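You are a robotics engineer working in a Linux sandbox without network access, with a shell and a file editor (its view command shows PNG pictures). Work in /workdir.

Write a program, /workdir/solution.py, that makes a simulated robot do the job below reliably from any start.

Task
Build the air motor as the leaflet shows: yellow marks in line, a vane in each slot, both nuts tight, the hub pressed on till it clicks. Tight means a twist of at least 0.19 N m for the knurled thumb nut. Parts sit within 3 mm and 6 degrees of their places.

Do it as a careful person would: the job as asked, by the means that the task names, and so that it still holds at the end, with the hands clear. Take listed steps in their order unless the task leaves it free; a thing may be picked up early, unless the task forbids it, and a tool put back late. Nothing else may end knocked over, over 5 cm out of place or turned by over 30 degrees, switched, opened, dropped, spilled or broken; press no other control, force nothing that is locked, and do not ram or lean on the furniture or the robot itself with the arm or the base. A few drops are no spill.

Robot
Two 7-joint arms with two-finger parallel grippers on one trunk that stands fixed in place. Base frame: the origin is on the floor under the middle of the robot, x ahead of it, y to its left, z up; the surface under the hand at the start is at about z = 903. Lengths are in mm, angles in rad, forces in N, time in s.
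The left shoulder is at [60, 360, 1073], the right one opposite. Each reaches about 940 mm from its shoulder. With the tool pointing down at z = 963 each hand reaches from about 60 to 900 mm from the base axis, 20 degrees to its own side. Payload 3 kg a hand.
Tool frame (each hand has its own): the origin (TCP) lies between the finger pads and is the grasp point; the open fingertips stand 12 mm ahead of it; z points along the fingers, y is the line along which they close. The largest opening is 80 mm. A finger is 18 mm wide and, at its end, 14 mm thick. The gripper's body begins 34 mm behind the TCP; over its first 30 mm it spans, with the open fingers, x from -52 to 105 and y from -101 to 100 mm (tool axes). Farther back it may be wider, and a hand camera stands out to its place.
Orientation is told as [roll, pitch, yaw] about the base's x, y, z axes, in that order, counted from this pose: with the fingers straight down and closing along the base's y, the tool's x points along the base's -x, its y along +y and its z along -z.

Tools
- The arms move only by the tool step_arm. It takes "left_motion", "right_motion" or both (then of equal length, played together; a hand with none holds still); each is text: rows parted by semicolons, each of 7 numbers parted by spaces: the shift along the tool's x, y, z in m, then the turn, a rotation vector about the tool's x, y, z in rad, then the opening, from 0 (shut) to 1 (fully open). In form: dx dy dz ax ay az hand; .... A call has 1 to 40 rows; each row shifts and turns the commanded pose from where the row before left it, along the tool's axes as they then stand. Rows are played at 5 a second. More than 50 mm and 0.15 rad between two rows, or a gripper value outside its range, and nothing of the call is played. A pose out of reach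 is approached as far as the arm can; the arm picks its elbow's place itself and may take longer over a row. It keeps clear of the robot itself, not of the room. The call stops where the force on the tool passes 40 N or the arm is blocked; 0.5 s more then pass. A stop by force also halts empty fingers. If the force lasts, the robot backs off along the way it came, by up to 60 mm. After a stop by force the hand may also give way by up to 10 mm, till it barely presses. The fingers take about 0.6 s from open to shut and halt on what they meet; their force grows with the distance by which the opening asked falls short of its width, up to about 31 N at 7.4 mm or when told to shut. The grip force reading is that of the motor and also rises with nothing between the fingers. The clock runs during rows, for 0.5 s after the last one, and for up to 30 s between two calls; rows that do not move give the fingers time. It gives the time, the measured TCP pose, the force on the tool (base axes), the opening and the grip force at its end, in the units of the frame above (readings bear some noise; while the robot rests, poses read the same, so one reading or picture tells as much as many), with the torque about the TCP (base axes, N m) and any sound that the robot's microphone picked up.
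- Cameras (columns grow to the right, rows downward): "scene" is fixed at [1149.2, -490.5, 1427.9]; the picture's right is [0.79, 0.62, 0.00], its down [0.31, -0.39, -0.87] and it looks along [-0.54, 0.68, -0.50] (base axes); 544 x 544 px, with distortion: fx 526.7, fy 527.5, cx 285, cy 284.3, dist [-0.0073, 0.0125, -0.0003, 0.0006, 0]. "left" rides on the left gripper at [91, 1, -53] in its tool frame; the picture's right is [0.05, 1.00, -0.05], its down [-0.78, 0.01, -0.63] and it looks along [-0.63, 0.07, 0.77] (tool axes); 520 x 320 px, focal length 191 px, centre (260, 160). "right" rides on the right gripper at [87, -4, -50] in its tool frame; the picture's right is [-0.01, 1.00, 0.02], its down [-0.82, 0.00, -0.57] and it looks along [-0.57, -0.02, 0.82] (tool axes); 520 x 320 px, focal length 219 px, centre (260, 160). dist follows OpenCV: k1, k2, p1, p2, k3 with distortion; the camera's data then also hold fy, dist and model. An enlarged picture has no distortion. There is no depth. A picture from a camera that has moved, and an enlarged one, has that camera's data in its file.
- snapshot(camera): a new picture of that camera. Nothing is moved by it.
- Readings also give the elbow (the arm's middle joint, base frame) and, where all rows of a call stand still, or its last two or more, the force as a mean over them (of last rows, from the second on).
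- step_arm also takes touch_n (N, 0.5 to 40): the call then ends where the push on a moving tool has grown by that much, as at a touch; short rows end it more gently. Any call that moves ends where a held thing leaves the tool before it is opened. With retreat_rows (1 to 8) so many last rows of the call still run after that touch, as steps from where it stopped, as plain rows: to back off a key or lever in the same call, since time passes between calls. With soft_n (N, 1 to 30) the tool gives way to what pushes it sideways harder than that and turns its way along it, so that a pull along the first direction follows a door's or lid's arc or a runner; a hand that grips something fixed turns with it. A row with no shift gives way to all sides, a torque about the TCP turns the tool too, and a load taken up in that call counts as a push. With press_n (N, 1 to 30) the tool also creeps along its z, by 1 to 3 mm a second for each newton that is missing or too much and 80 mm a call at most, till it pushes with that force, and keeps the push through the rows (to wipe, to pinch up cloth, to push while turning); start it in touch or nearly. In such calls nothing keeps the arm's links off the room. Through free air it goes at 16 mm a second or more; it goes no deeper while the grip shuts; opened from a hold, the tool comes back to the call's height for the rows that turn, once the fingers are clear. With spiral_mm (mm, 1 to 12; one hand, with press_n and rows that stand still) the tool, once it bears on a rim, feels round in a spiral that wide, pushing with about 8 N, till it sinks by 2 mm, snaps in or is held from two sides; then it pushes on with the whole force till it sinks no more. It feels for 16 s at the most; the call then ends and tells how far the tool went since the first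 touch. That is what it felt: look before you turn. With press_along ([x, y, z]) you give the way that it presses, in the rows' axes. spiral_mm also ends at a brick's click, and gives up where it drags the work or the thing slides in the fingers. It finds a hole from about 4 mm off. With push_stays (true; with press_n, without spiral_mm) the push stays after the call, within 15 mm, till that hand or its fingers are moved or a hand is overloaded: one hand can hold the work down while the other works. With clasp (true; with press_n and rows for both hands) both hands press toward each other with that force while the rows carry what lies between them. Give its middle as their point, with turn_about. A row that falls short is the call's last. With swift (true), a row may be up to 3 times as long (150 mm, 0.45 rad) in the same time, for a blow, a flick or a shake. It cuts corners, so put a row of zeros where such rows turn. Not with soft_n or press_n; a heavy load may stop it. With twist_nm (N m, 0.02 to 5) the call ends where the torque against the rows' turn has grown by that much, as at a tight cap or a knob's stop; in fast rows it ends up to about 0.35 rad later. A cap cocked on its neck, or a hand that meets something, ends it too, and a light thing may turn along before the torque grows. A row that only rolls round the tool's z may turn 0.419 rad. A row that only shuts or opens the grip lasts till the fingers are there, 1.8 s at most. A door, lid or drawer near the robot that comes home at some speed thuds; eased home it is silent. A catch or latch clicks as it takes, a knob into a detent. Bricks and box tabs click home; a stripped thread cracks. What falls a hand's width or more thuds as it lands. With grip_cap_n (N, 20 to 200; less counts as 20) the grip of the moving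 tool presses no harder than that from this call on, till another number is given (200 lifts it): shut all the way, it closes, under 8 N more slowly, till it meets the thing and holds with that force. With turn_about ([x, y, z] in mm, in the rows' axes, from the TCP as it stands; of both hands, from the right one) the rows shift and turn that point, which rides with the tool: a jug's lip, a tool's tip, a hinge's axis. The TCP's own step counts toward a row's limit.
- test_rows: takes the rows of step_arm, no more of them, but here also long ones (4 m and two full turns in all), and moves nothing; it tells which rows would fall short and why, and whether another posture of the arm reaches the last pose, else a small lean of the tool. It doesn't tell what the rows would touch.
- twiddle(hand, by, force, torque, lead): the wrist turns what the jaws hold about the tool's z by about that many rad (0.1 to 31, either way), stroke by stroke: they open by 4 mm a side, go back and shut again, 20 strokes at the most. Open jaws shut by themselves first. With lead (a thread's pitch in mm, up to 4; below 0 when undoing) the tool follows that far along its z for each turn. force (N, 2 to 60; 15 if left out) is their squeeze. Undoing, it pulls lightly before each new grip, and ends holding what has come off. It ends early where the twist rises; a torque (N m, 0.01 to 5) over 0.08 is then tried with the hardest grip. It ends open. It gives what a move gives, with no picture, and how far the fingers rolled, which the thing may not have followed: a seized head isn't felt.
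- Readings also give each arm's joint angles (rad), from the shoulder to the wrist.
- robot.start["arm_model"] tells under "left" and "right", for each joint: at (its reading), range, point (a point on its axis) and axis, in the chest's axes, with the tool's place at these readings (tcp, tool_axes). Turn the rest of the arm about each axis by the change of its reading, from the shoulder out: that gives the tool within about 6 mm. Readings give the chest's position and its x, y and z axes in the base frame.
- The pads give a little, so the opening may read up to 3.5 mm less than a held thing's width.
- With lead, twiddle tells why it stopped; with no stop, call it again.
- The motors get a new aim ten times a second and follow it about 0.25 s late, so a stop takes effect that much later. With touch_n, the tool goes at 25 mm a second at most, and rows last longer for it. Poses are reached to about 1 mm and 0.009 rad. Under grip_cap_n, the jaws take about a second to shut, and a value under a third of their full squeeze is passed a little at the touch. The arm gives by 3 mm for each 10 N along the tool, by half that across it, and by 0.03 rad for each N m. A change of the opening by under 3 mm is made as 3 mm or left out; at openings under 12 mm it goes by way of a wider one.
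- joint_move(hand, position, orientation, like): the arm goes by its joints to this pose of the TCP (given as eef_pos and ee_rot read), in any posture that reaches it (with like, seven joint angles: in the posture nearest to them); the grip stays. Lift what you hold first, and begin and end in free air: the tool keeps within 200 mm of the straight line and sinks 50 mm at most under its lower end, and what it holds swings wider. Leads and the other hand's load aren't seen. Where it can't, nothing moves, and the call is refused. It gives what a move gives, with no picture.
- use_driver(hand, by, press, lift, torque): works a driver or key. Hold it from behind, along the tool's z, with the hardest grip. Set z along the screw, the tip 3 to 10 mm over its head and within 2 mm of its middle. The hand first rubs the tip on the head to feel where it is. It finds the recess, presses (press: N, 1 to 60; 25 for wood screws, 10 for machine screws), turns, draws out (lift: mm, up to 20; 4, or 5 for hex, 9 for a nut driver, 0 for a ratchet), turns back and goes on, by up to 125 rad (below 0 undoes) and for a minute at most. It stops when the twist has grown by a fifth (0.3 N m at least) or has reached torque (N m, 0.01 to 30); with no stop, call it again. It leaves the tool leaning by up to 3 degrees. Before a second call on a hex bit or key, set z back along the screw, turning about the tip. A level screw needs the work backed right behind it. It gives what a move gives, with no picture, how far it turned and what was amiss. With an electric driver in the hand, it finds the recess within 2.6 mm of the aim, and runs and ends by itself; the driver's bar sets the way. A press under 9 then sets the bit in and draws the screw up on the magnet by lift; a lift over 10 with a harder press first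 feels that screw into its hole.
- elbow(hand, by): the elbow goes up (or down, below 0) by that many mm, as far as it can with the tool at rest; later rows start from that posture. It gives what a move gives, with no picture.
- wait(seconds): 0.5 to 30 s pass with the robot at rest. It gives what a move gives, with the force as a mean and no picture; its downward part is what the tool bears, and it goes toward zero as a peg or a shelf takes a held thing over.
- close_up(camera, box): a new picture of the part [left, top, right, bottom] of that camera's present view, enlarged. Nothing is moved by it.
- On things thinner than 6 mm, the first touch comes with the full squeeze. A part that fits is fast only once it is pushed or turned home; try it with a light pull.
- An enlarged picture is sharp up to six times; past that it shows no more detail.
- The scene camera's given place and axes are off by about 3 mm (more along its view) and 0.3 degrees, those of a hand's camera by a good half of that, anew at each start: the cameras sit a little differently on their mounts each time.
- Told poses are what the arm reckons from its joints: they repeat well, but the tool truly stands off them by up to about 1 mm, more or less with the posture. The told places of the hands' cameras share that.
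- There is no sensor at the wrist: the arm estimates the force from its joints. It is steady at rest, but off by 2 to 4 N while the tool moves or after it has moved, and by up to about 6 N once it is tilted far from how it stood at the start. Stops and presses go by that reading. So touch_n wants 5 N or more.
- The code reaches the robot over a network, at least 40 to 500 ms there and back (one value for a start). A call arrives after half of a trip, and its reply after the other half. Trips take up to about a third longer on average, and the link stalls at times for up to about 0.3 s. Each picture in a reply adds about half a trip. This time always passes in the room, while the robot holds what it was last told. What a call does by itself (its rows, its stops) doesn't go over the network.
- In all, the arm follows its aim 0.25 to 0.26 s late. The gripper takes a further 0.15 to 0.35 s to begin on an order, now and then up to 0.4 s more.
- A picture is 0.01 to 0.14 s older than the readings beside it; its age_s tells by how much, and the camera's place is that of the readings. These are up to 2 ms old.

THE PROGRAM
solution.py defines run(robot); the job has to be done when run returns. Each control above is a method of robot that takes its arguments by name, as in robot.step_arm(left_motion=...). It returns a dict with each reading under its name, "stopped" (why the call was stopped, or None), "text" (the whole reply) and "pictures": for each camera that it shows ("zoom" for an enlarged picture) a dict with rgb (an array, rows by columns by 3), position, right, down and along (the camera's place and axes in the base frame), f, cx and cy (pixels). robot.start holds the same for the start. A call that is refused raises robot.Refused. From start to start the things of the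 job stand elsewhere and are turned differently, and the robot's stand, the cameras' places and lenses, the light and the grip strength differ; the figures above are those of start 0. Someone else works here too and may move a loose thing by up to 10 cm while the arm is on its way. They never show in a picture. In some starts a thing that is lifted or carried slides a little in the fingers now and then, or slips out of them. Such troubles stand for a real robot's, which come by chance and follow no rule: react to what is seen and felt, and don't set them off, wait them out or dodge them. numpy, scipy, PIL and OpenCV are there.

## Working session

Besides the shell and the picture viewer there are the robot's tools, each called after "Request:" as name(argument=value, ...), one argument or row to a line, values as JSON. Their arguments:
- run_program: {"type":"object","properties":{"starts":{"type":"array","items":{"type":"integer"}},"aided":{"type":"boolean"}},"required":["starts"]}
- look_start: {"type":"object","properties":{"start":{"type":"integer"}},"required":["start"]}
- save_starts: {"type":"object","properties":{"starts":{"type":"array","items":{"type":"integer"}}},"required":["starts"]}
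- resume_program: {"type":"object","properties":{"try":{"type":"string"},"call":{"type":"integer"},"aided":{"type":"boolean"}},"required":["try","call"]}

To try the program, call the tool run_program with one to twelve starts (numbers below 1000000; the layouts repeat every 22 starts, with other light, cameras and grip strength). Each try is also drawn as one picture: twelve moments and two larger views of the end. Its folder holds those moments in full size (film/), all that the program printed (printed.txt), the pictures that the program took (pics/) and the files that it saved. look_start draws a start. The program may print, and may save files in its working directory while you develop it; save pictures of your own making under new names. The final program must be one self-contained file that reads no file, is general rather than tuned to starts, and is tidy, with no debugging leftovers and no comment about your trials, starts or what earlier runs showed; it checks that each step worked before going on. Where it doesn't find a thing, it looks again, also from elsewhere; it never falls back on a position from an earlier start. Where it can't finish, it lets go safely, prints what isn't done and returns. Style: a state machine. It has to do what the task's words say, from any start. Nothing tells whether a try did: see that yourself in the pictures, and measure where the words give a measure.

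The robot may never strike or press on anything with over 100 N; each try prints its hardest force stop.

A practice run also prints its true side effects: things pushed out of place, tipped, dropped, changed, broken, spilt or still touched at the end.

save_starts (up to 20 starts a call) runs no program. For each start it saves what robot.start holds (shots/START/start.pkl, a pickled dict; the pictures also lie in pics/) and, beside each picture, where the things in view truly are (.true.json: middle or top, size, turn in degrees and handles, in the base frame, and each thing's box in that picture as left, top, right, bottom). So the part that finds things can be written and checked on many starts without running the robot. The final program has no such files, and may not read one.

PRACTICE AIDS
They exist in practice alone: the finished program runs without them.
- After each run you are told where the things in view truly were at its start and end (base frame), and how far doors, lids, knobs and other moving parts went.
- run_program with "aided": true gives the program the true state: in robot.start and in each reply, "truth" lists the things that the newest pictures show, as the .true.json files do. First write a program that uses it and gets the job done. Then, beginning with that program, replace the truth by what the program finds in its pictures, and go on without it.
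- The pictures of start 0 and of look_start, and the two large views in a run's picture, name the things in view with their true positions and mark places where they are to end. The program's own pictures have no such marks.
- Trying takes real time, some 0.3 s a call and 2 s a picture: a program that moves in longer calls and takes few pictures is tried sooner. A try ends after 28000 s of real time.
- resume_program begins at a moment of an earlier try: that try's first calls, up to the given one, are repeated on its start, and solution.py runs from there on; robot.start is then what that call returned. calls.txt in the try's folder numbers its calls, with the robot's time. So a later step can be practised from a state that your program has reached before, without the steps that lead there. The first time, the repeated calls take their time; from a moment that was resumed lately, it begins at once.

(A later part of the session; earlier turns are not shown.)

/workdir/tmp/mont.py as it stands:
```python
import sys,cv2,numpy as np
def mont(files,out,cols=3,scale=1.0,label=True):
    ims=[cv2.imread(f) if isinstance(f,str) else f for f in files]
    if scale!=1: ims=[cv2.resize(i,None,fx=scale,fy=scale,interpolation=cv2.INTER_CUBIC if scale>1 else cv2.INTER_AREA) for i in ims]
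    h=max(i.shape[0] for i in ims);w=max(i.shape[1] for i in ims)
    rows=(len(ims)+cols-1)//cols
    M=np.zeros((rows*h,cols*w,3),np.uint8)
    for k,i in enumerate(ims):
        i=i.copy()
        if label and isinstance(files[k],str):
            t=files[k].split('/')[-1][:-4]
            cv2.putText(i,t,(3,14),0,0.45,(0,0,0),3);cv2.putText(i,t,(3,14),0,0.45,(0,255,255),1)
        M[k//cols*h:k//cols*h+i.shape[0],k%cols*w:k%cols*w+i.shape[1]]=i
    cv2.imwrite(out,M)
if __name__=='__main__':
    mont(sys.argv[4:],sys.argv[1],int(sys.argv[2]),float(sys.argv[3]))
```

```bash
cd /workdir; f(){ ls runs/$1/pics/*_zoom.png | awk -F/ -v a=$2 -v b=$3 '{n=$NF+0; if(n>=a&&n<=b)print}' | head -4; }; python3 tmp/mont.py tmp/slots.png 4 0.8 $(f 044_start2347 382 420) $(f 044_start2352 297 312) $(ls runs/044_start2347/pics/*_zoom.png | tail -2) $(ls runs/044_start2352/pics/*_zoom.png | tail -2)
```

```text
(no output)
```

View /workdir/tmp/slots.png

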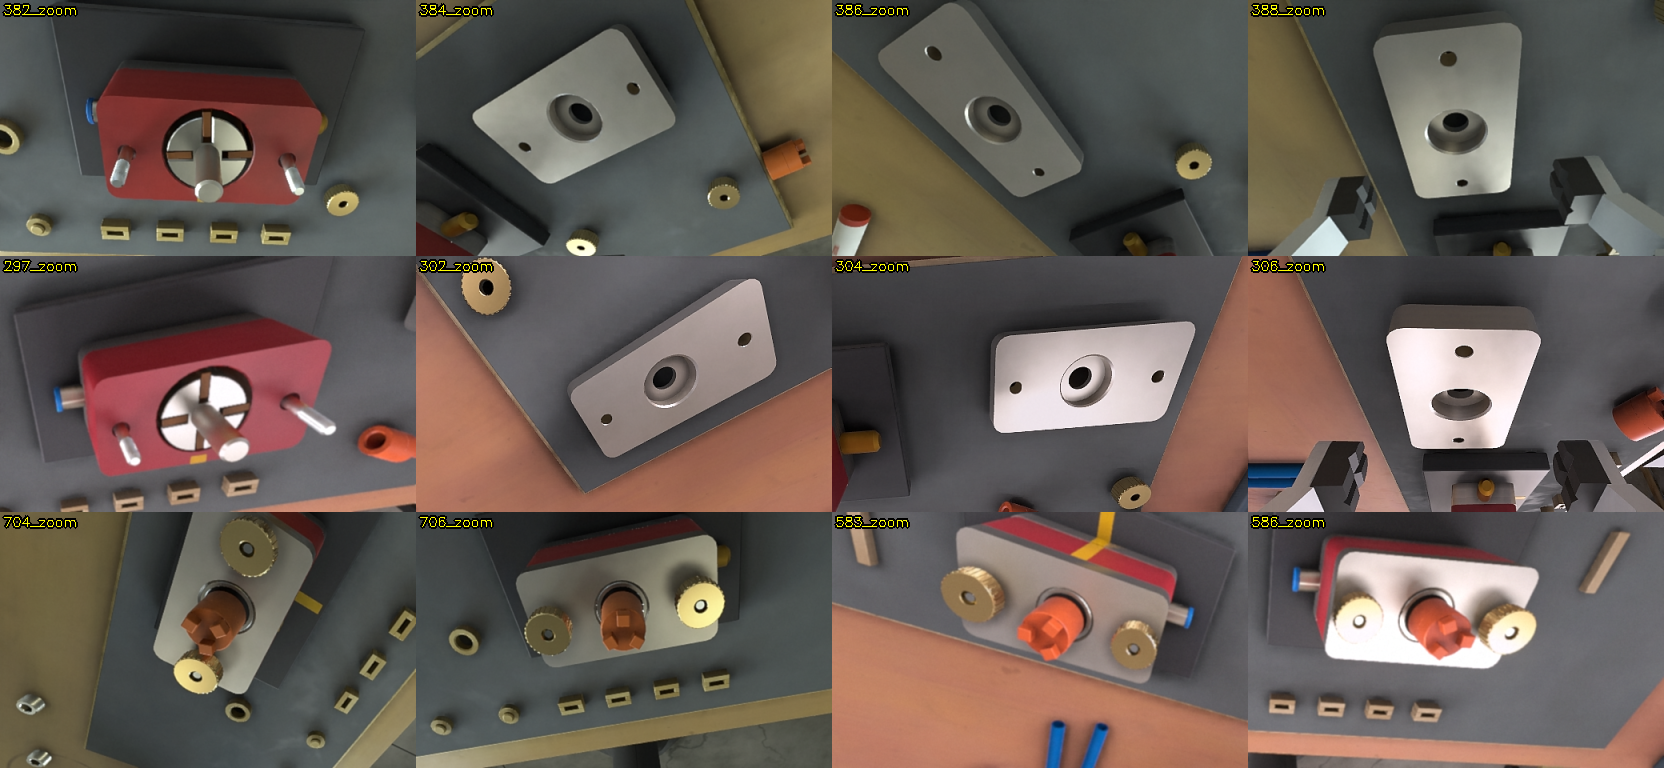

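View /workdir/runs/044_start2347/pics/380_zoom.png

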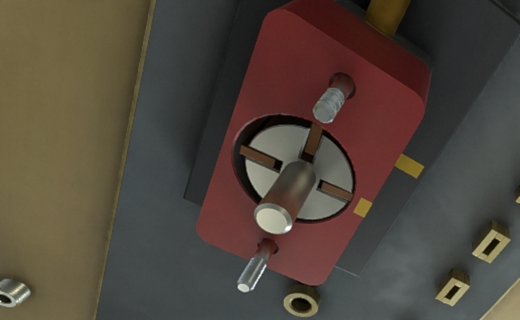

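Request:
run_program(
  starts=[2336,2338,2340,2341,2344,2372],
)

```text
start 2336: the program ran to its end; ended at 1396 s after 525 calls; force stops 0; side effects: none; picture: runs/045_start2336/film.png
truly, at the start (base frame, mm): ball bearing middle [666.0, 119.0, 915.0], turned 119.0 degrees; ball bearing middle [667.0, 187.0, 915.0], turned -91.0 degrees; slotted rotor middle [646.0, -193.0, 943.0], turned 76.0 degrees; red motor cylinder middle [806.0, 173.0, 924.0], turned 163.0 degrees; rotor vane middle [671.0, 34.0, 923.0], turned 89.0 degrees; rotor vane middle [648.0, 5.0, 923.0], turned 92.0 degrees; rotor vane middle [648.0, -26.0, 923.0], turned 96.0 degrees; rotor vane middle [676.0, -94.0, 923.0], turned 93.0 degrees; motor end plate middle [804.0, -179.0, 917.0], turned 69.0 degrees; knurled thumb nut middle [663.0, -271.0, 912.0], turned -10.0 degrees; knurled thumb nut middle [603.0, -105.0, 903.0], turned 84.0 degrees; orange drive hub middle [786.0, -270.0, 915.0], turned 41.0 degrees; vice jaw middle [604.0, -448.0, 961.0], slid to 0.0 (shut 0.0, open 80.0); vice screw bar middle [529.0, -447.0, 938.0], turned to 0.0 degrees (shut 0.0, open 200.0); air motor base middle [772.0, -10.0, 953.0], turned -91.0 degrees; motor kit board middle [743.0, -10.0, 904.0], turned -91.0 degrees
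truly, at the end (base frame, mm): ball bearing middle [772.0, -10.0, 932.0], turned 119.0 degrees; ball bearing middle [772.0, -10.0, 984.0], turned -103.0 degrees; slotted rotor middle [772.0, -10.0, 967.0], turned -156.0 degrees; red motor cylinder middle [772.0, -10.0, 955.0], turned -91.0 degrees; rotor vane middle [767.0, 2.0, 955.0], turned 115.0 degrees; rotor vane middle [759.0, -16.0, 955.0], turned -155.0 degrees; rotor vane middle [779.0, -25.0, 955.0], turned -63.0 degrees; rotor vane middle [787.0, -3.0, 955.0], turned 25.0 degrees; motor end plate middle [772.0, -10.0, 981.0], turned 89.0 degrees; knurled thumb nut middle [773.0, 29.0, 995.0], turned -58.0 degrees; knurled thumb nut middle [772.0, -49.0, 995.0], turned 82.0 degrees; orange drive hub middle [772.0, -10.0, 1007.0], turned -71.0 degrees; vice screw bar middle [529.0, -447.0, 938.0], turned to 0.0 degrees (shut 0.0, open 200.0); vice jaw middle [604.0, -448.0, 961.0], slid to 0.0 (shut 0.0, open 80.0)
truly, parts that move: vice jaw slides from 0 (shut) to 80 (open) mm: 0 at the start, 0 to 0 on the way, 0 at the end; vice screw bar turns from 0 (shut) to 200 (open) degrees: 0 at the start, 0 to 0 on the way, 0 at the end
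Setback in CHECK: the left arm fell short
The air motor is built.

start 2338: the program ran to its end; ended at 1437 s after 594 calls; force stops 0; side effects: none; picture: runs/045_start2338/film.png
truly, at the start (base frame, mm): ball bearing middle [652.0, -82.0, 916.0], turned -101.0 degrees; ball bearing middle [665.0, -16.0, 916.0], turned -101.0 degrees; slotted rotor middle [787.0, -75.0, 944.0], turned 147.0 degrees; red motor cylinder middle [744.0, 10.0, 925.0], turned 155.0 degrees; rotor vane middle [628.0, -124.0, 924.0], turned 94.0 degrees; rotor vane middle [615.0, -182.0, 924.0], turned 66.0 degrees; rotor vane middle [627.0, -249.0, 924.0], turned 77.0 degrees; rotor vane middle [601.0, -275.0, 924.0], turned 86.0 degrees; motor end plate middle [720.0, -414.0, 919.0], turned -101.0 degrees; knurled thumb nut middle [800.0, -442.0, 905.0], turned 71.0 degrees; knurled thumb nut middle [819.0, -174.0, 913.0], turned 99.0 degrees; orange drive hub middle [618.0, -307.0, 916.0], turned 0.0 degrees; vice jaw middle [488.0, -626.0, 963.0], slid to 0.0 (shut 0.0, open 80.0); vice screw bar middle [414.0, -612.0, 940.0], turned to 0.0 degrees (shut 0.0, open 200.0); motor leaflet middle [786.0, 303.0, 1027.0], turned -106.0 degrees; motor kit board middle [704.0, -220.0, 905.0], turned -101.0 degrees
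truly, at the end (base frame, mm): ball bearing middle [734.0, -225.0, 932.0], turned -98.0 degrees; ball bearing middle [734.0, -224.0, 983.0], turned -121.0 degrees; slotted rotor middle [734.0, -225.0, 967.0], turned -101.0 degrees; red motor cylinder middle [734.0, -225.0, 956.0], turned -101.0 degrees; rotor vane middle [749.0, -228.0, 955.0], turned -12.0 degrees; rotor vane middle [721.0, -222.0, 955.0], turned 170.0 degrees; rotor vane middle [737.0, -211.0, 955.0], turned 79.0 degrees; rotor vane middle [731.0, -240.0, 955.0], turned -100.0 degrees; motor end plate middle [734.0, -225.0, 981.0], turned -101.0 degrees; knurled thumb nut middle [726.0, -263.0, 995.0], turned -148.0 degrees; knurled thumb nut middle [741.0, -187.0, 995.0], turned -7.0 degrees; orange drive hub middle [734.0, -225.0, 1006.0], turned 99.0 degrees; vice jaw middle [488.0, -626.0, 963.0], slid to 0.0 (shut 0.0, open 80.0); vice screw bar middle [414.0, -612.0, 940.0], turned to 0.0 degrees (shut 0.0, open 200.0)
truly, parts that move: vice jaw slides from 0 (shut) to 80 (open) mm: 0 at the start, 0 to 0 on the way, 0 at the end; vice screw bar turns from 0 (shut) to 200 (open) degrees: 0 at the start, 0 to 0 on the way, 0 at the end
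Setback in CARRY: the right arm was stopped in row 24 (right hand): the held thing left the tool; the commanded pose is now the measured one
Setback in GRASP: the part is not where it was
The air motor is built.

start 2340: the program ran to its end; ended at 1388 s after 554 calls; force stops 1, the hardest at 41 N; side effects: none; picture: runs/045_start2340/film.png
truly, at the start (base frame, mm): ball bearing middle [612.0, -26.0, 919.0], turned -105.0 degrees; ball bearing middle [629.0, 41.0, 919.0], turned -2.0 degrees; slotted rotor middle [661.0, 99.0, 947.0], turned 171.0 degrees; red motor cylinder middle [801.0, -18.0, 928.0], turned -133.0 degrees; rotor vane middle [575.0, -73.0, 927.0], turned 92.0 degrees; rotor vane middle [566.0, -147.0, 927.0], turned 66.0 degrees; rotor vane middle [573.0, -172.0, 927.0], turned 76.0 degrees; rotor vane middle [550.0, -206.0, 927.0], turned 70.0 degrees; motor end plate middle [659.0, -372.0, 922.0], turned -105.0 degrees; knurled thumb nut middle [462.0, -355.0, 907.0], turned -98.0 degrees; knurled thumb nut middle [772.0, -154.0, 916.0], turned 49.0 degrees; orange drive hub middle [537.0, -251.0, 919.0], turned -63.0 degrees; vice jaw middle [413.0, -562.0, 965.0], slid to 0.0 (shut 0.0, open 80.0); vice screw bar middle [341.0, -543.0, 942.0], turned to 0.0 degrees (shut 0.0, open 200.0); air motor base middle [684.0, -178.0, 957.0], turned -105.0 degrees; motor kit board middle [656.0, -171.0, 907.0], turned -105.0 degrees
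truly, at the end (base frame, mm): ball bearing middle [686.0, -178.0, 988.0], turned -28.0 degrees; red motor cylinder middle [686.0, -178.0, 959.0], turned -105.0 degrees; rotor vane middle [701.0, -182.0, 959.0], turned 166.0 degrees; motor end plate middle [686.0, -178.0, 985.0], turned -105.0 degrees; knurled thumb nut middle [696.0, -140.0, 1000.0], turned 102.0 degrees; knurled thumb nut middle [676.0, -217.0, 1000.0], turned 31.0 degrees; orange drive hub middle [686.0, -178.0, 1011.0], turned -84.0 degrees; vice jaw middle [413.0, -562.0, 965.0], slid to 0.0 (shut 0.0, open 80.0); vice screw bar middle [341.0, -543.0, 942.0], turned to 0.0 degrees (shut 0.0, open 200.0)
truly, parts that move: vice jaw slides from 0 (shut) to 80 (open) mm: 0 at the start, 0 to 0 on the way, 0 at the end; vice screw bar turns from 0 (shut) to 200 (open) degrees: 0 at the start, 0 to 0 on the way, 0 at the end
Setback in CARRY: the right arm was stopped in row 7 (right hand): the held thing left the tool; the commanded pose is now the measured one
Setback in GRASP: the fingers met something else or missed the part
The air motor is built.

start 2341: the program ran to its end; ended at 1258 s after 527 calls; force stops 1, the hardest at 42 N; side effects: none; picture: runs/045_start2341/film.png
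truly, at the start (base frame, mm): ball bearing middle [592.0, 258.0, 918.0], turned -75.0 degrees; ball bearing middle [575.0, 325.0, 918.0], turned -75.0 degrees; slotted rotor middle [563.0, 372.0, 946.0], turned 171.0 degrees; red motor cylinder middle [664.0, 392.0, 927.0], turned -126.0 degrees; rotor vane middle [592.0, 190.0, 926.0], turned 88.0 degrees; rotor vane middle [629.0, 164.0, 926.0], turned 115.0 degrees; rotor vane middle [640.0, 122.0, 926.0], turned 122.0 degrees; rotor vane middle [628.0, 84.0, 926.0], turned 104.0 degrees; motor end plate middle [792.0, 1.0, 920.0], turned 68.0 degrees; knurled thumb nut middle [843.0, 58.0, 915.0], turned 14.0 degrees; knurled thumb nut middle [652.0, -121.0, 915.0], turned -74.0 degrees; orange drive hub middle [772.0, 287.0, 918.0], turned -37.0 degrees; motor leaflet middle [561.0, 658.0, 1028.0], turned -78.0 degrees; vice jaw middle [682.0, -308.0, 964.0], slid to 0.0 (shut 0.0, open 80.0); vice screw bar middle [610.0, -326.0, 941.0], turned to 0.0 degrees (shut 0.0, open 200.0); pipe plug middle [741.0, 528.0, 900.0], turned -55.0 degrees
truly, at the end (base frame, mm): ball bearing middle [732.0, 159.0, 988.0], turned -82.0 degrees; slotted rotor middle [732.0, 159.0, 971.0], turned -75.0 degrees; red motor cylinder middle [732.0, 160.0, 959.0], turned -75.0 degrees; rotor vane middle [728.0, 174.0, 958.0], turned -72.0 degrees; rotor vane middle [718.0, 156.0, 958.0], turned 17.0 degrees; rotor vane middle [736.0, 145.0, 958.0], turned -73.0 degrees; rotor vane middle [746.0, 163.0, 958.0], turned -165.0 degrees; motor end plate middle [731.0, 159.0, 985.0], turned 105.0 degrees; knurled thumb nut middle [741.0, 121.0, 1000.0], turned -180.0 degrees; knurled thumb nut middle [721.0, 198.0, 1000.0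], turned 78.0 degrees; orange drive hub middle [732.0, 159.0, 1011.0], turned -115.0 degrees; motor leaflet middle [561.0, 658.0, 1028.0], turned -78.0 degrees; vice screw bar middle [610.0, -326.0, 941.0], turned to 0.0 degrees (shut 0.0, open 200.0)
truly, parts that move: vice jaw slides from 0 (shut) to 80 (open) mm: 0 at the start, 0 to 0 on the way, 0 at the end; vice screw bar turns from 0 (shut) to 200 (open) degrees: 0 at the start, 0 to 0 on the way, 0 at the end
Setback in GRASP: the part is not where it was
The air motor is built.

start 2344: the program ran to its end; ended at 1252 s after 508 calls; force stops 0; side effects: none; picture: runs/045_start2344/film.png
truly, at the start (base frame, mm): ball bearing middle [643.0, -13.0, 922.0], turned -153.0 degrees; ball bearing middle [647.0, 56.0, 922.0], turned -93.0 degrees; slotted rotor middle [703.0, 128.0, 950.0], turned 75.0 degrees; red motor cylinder middle [784.0, 4.0, 931.0], turned 63.0 degrees; rotor vane middle [628.0, -86.0, 930.0], turned 93.0 degrees; rotor vane middle [652.0, -99.0, 930.0], turned 89.0 degrees; rotor vane middle [616.0, -142.0, 930.0], turned 72.0 degrees; rotor vane middle [619.0, -212.0, 930.0], turned 105.0 degrees; motor end plate middle [745.0, -346.0, 925.0], turned -105.0 degrees; knurled thumb nut middle [686.0, 29.0, 919.0], turned -127.0 degrees; knurled thumb nut middle [571.0, -408.0, 909.0], turned 48.0 degrees; orange drive hub middle [825.0, -184.0, 922.0], turned -61.0 degrees; motor leaflet middle [729.0, 408.0, 1032.0], turned -95.0 degrees; motor kit board middle [714.0, -144.0, 910.0], turned -93.0 degrees; vice jaw middle [555.0, -576.0, 968.0], slid to 0.0 (shut 0.0, open 80.0); air motor base middle [744.0, -146.0, 959.0], turned -93.0 degrees
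truly, at the end (base frame, mm): ball bearing middle [744.0, -145.0, 938.0], turned -148.0 degrees; ball bearing middle [744.0, -145.0, 990.0], turned -119.0 degrees; slotted rotor middle [744.0, -145.0, 974.0], turned 179.0 degrees; red motor cylinder middle [744.0, -145.0, 962.0], turned -93.0 degrees; rotor vane middle [744.0, -160.0, 961.0], turned -89.0 degrees; rotor vane middle [744.0, -131.0, 961.0], turned -90.0 degrees; rotor vane middle [730.0, -145.0, 961.0], turned -180.0 degrees; motor end plate middle [744.0, -145.0, 988.0], turned -93.0 degrees; knurled thumb nut middle [746.0, -106.0, 1002.0], turned 100.0 degrees; knurled thumb nut middle [742.0, -184.0, 1002.0], turned -143.0 degrees; orange drive hub middle [744.0, -145.0, 1013.0], turned -73.0 degrees; vice screw bar middle [480.0, -572.0, 945.0], turned to 0.0 degrees (shut 0.0, open 200.0); vice jaw middle [555.0, -576.0, 968.0], slid to 0.0 (shut 0.0, open 80.0); motor leaflet middle [729.0, 408.0, 1032.0], turned -95.0 degrees
truly, parts that move: vice jaw slides from 0 (shut) to 80 (open) mm: 0 at the start, 0 to 0 on the way, 0 at the end; vice screw bar turns from 0 (shut) to 200 (open) degrees: 0 at the start, 0 to 0 on the way, 0 at the end
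Setback in CARRY: the right arm was stopped in row 27 (right hand): the held thing left the tool; the commanded pose is now the measured one
The air motor is built.

start 2372: the program ran to its end; ended at 1196 s after 526 calls; force stops 0; side effects: none; picture: runs/045_start2372/film.png
truly, at the start (base frame, mm): ball bearing middle [627.0, -61.0, 922.0], turned -94.0 degrees; ball bearing middle [631.0, 8.0, 922.0], turned -94.0 degrees; slotted rotor middle [644.0, 70.0, 950.0], turned -94.0 degrees; red motor cylinder middle [806.0, -13.0, 931.0], turned -56.0 degrees; rotor vane middle [618.0, -100.0, 931.0], turned 74.0 degrees; rotor vane middle [606.0, -190.0, 931.0], turned 85.0 degrees; rotor vane middle [623.0, -230.0, 931.0], turned 91.0 degrees; rotor vane middle [619.0, -279.0, 931.0], turned 97.0 degrees; motor end plate middle [750.0, -373.0, 924.0], turned -89.0 degrees; knurled thumb nut middle [818.0, -348.0, 910.0], turned -43.0 degrees; knurled thumb nut middle [579.0, -231.0, 919.0], turned 90.0 degrees; orange drive hub middle [587.0, -123.0, 922.0], turned 62.0 degrees; motor kit board middle [697.0, -195.0, 911.0], turned -94.0 degrees; air motor base middle [727.0, -197.0, 960.0], turned -94.0 degrees; vice jaw middle [535.0, -625.0, 969.0], slid to 0.0 (shut 0.0, open 80.0); motor leaflet middle [721.0, 364.0, 1032.0], turned -93.0 degrees
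truly, at the end (base frame, mm): ball bearing middle [728.0, -197.0, 939.0], turned -87.0 degrees; ball bearing middle [728.0, -197.0, 991.0], turned -140.0 degrees; slotted rotor middle [728.0, -197.0, 975.0], turned -1.0 degrees; red motor cylinder middle [728.0, -196.0, 963.0], turned -94.0 degrees; rotor vane middle [728.0, -212.0, 962.0], turned -89.0 degrees; rotor vane middle [714.0, -197.0, 962.0], turned -179.0 degrees; rotor vane middle [728.0, -182.0, 962.0], turned -89.0 degrees; rotor vane middle [744.0, -197.0, 962.0], turned 179.0 degrees; motor end plate middle [728.0, -197.0, 989.0], turned -94.0 degrees; knurled thumb nut middle [730.0, -157.0, 1003.0], turned 161.0 degrees; knurled thumb nut middle [725.0, -236.0, 1003.0], turned -28.0 degrees; orange drive hub middle [728.0, -197.0, 1015.0], turned 77.0 degrees; vice screw bar middle [460.0, -620.0, 946.0], turned to 0.0 degrees (shut 0.0, open 200.0); vice jaw middle [535.0, -625.0, 969.0], slid to 0.0 (shut 0.0, open 80.0); motor leaflet middle [721.0, 364.0, 1032.0], turned -93.0 degrees
truly, parts that move: vice jaw slides from 0 (shut) to 80 (open) mm: 0 at the start, 0 to 0 on the way, 0 at the end; vice screw bar turns from 0 (shut) to 200 (open) degrees: 0 at the start, 0 to 0 on the way, 0 at the end
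The air motor is built.
```

```bash
cd /workdir
cat > dev/slotpics.py <<'E'
"""the last two close views of the open cylinder in clean-build runs"""
import sys,glob,os,cv2,numpy as np
ims=[]
for run in sys.argv[2:]:
    F=sorted(glob.glob(f'{run}/pics/*_zoom.png'),key=lambda f:int(os.path.basename(f).split('_')[0]))
    N=np.array([int(os.path.basename(f).split('_')[0]) for f in F])
    def red(f):
        b,g,r=(cv2.imread(f)[90:230,150:370].astype(float)+3).transpose(2,0,1); return np.mean(r>1.7*g)
    R=np.array([red(f) for f in F]); K=np.flatnonzero(R>.42)
    K=K[N[K]<.7*N[-1]]; k=K[-1]; k+=R[k+1]>R[k-1]
    for f in F[k-1],F[k]:
        im=cv2.imread(f)[:,80:440].copy(); cv2.putText(im,run[-4:]+' '+os.path.basename(f)[:3],(4,18),0,.55,(0,255,255),2); ims.append(im)
cv2.imwrite(sys.argv[1],np.vstack([np.hstack(ims[i:i+4]) for i in range(0,len(ims),4)]))
E
python3 dev/slotpics.py tmp/slots_a.png runs/044_*; python3 dev/slotpics.py tmp/slots_b.png runs/045_*
```

```text
(no output)
```

View /workdir/tmp/slots_a.png

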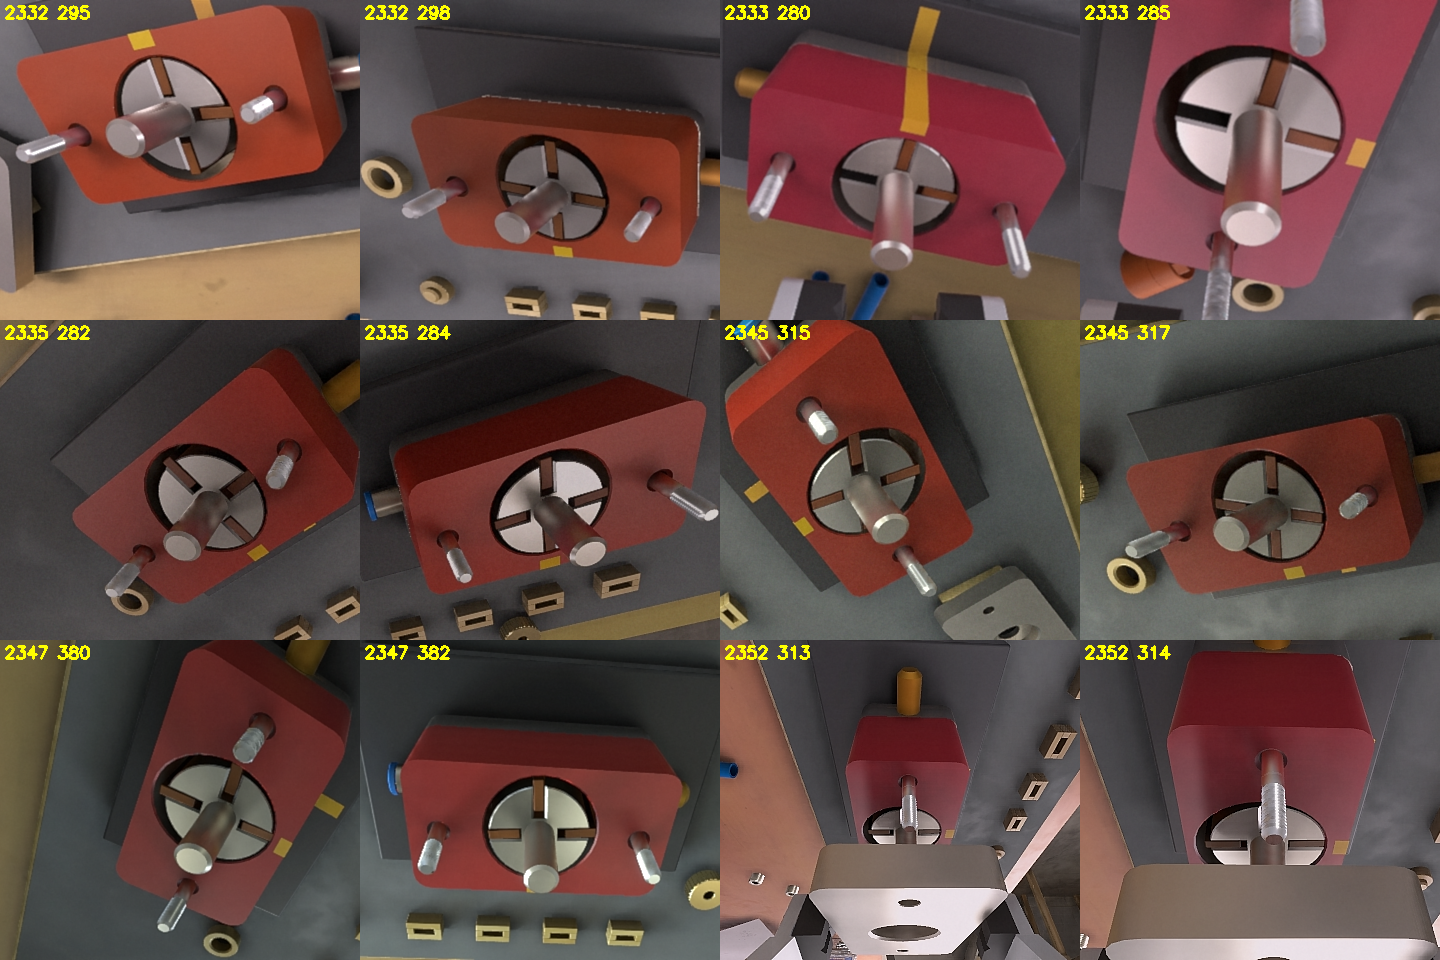

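View /workdir/tmp/slots_b.png

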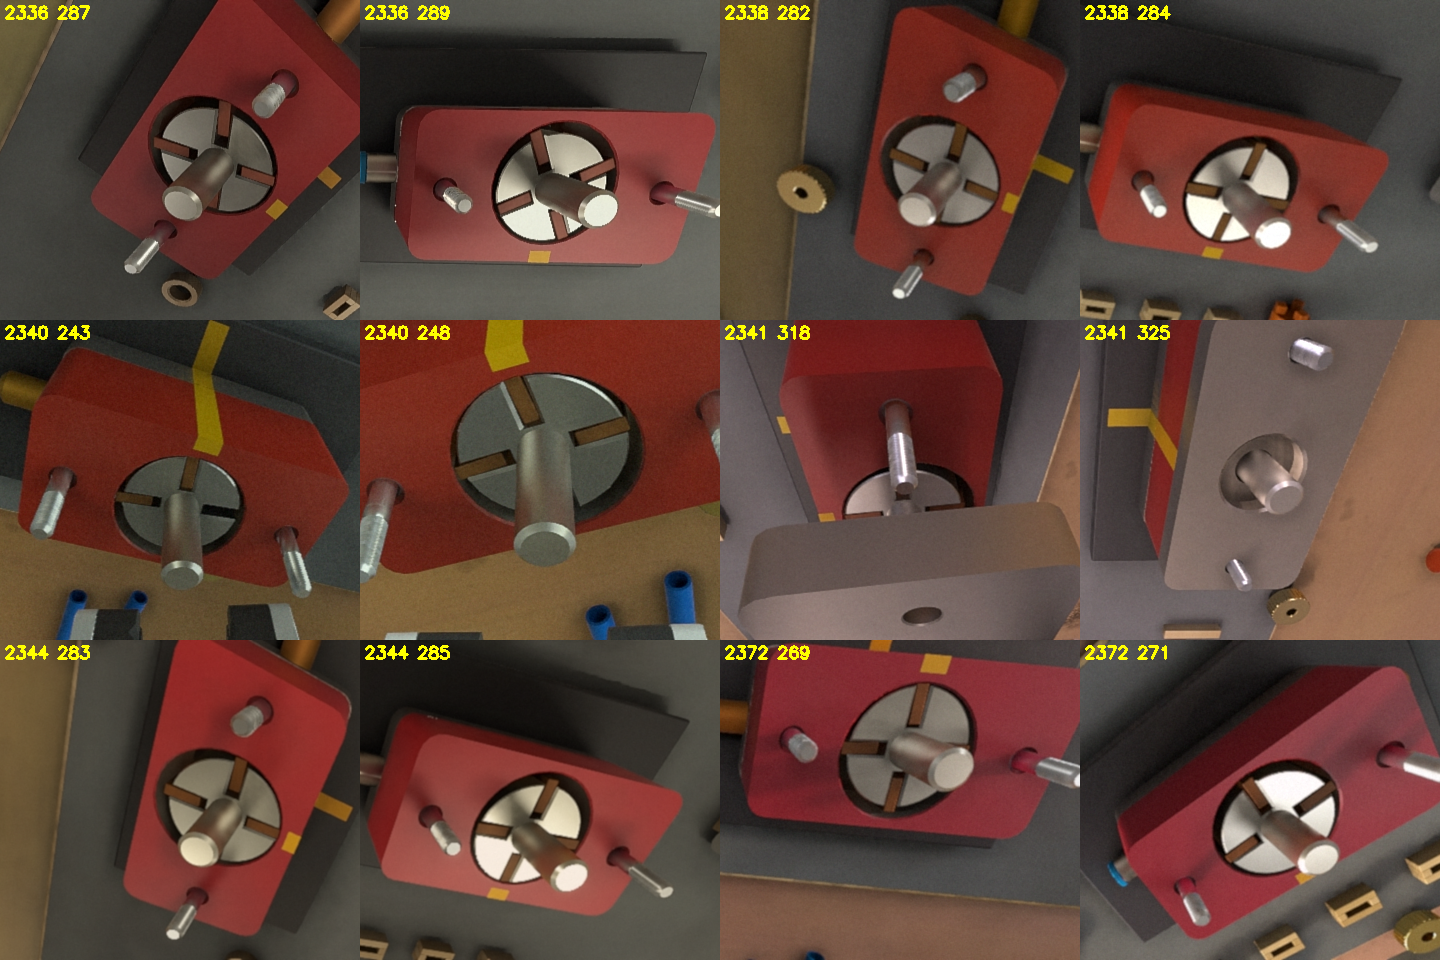

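```bash
cd /workdir; python3 tmp/mont.py tmp/slots_c.png 4 0.8 $(ls runs/045_start2340/pics/*_zoom.png | awk -F/ '{n=$NF+0; if(n>248)print}' | head -10) $(ls runs/045_start2340/pics/*_zoom.png | tail -2); md5sum solution.py runs/045_start2340/solution.py runs/044_start2332/solution.py; grep -n -E 'open\(|pickle|np\.load|imread|imwrite|print\(' solution.py
```

```text
ae6d21a4056674d6fb636541d5f5046d  solution.py
ae6d21a4056674d6fb636541d5f5046d  runs/045_start2340/solution.py
ae6d21a4056674d6fb636541d5f5046d  runs/044_start2332/solution.py
1623:                print(f"Setback in {self.state.name}: {setback}")
1625:        print("Not done: " + ", ".join(step.name for step in self.todo) if self.todo else "The air motor is built.")
```

View /workdir/tmp/slots_c.png

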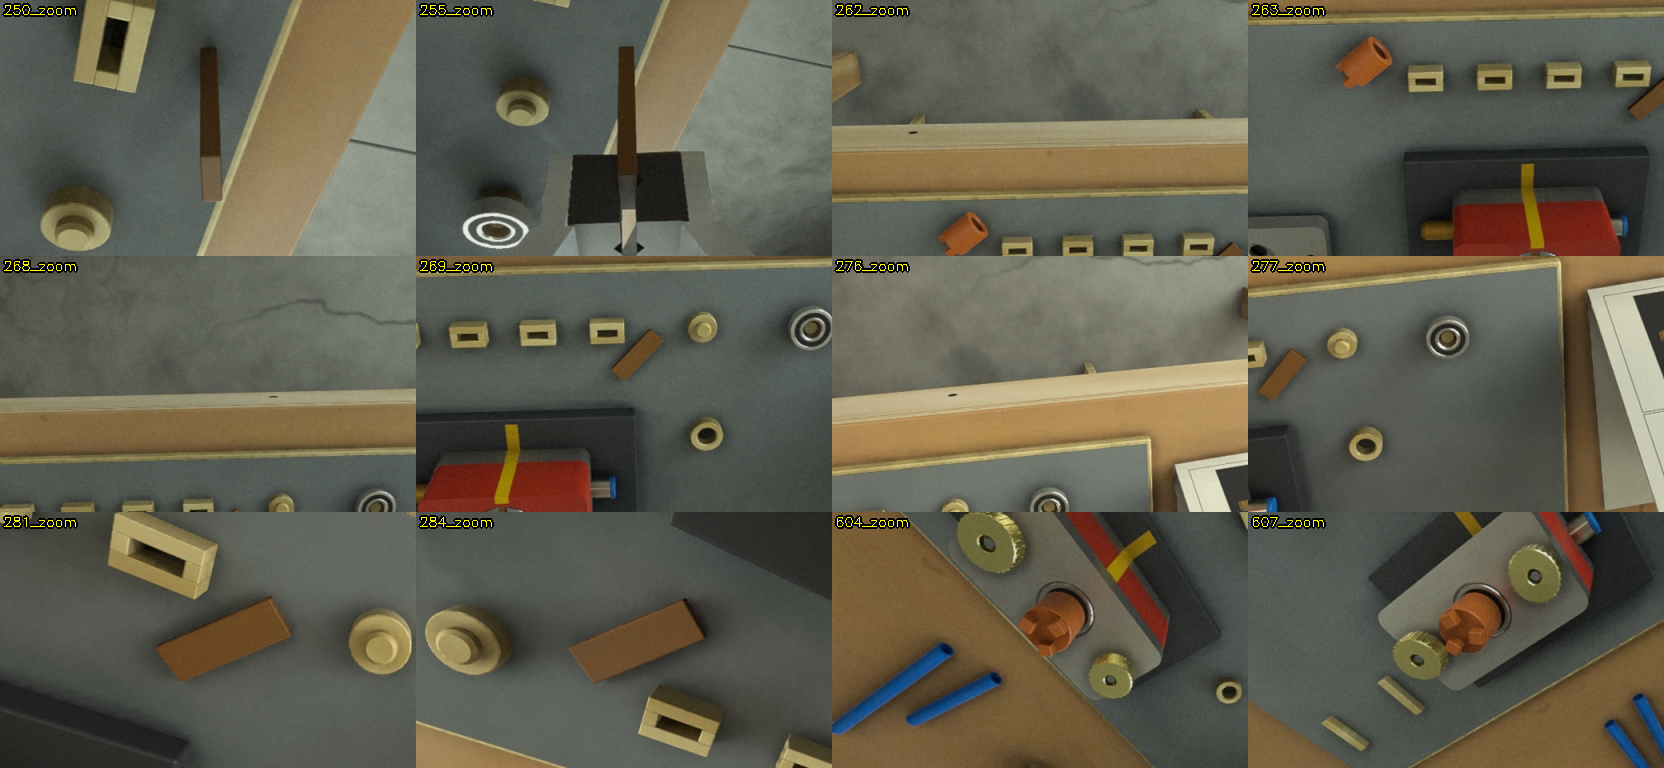

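View /workdir/runs/045_start2340/film.png

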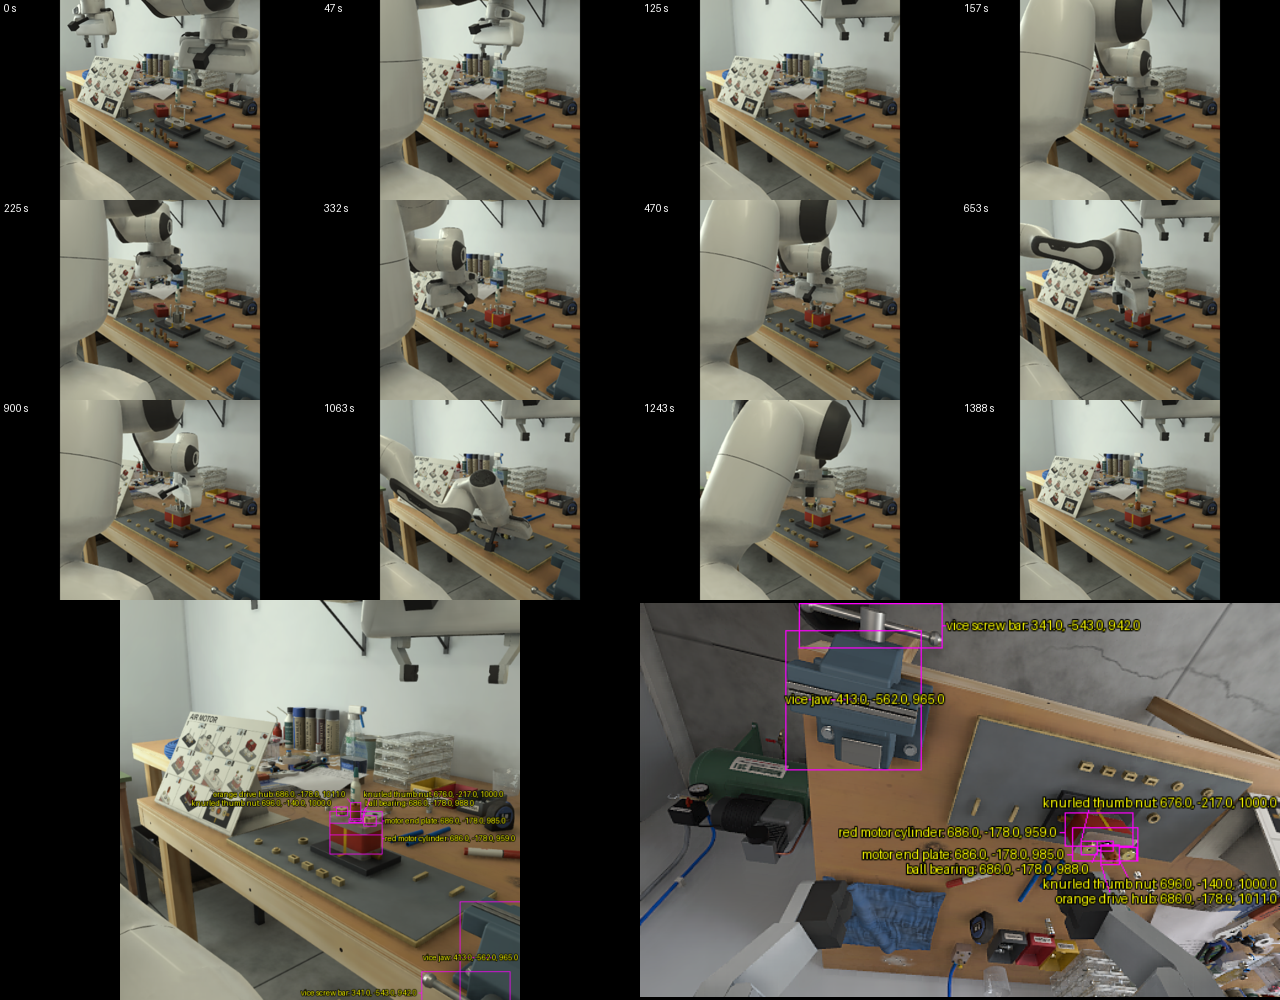

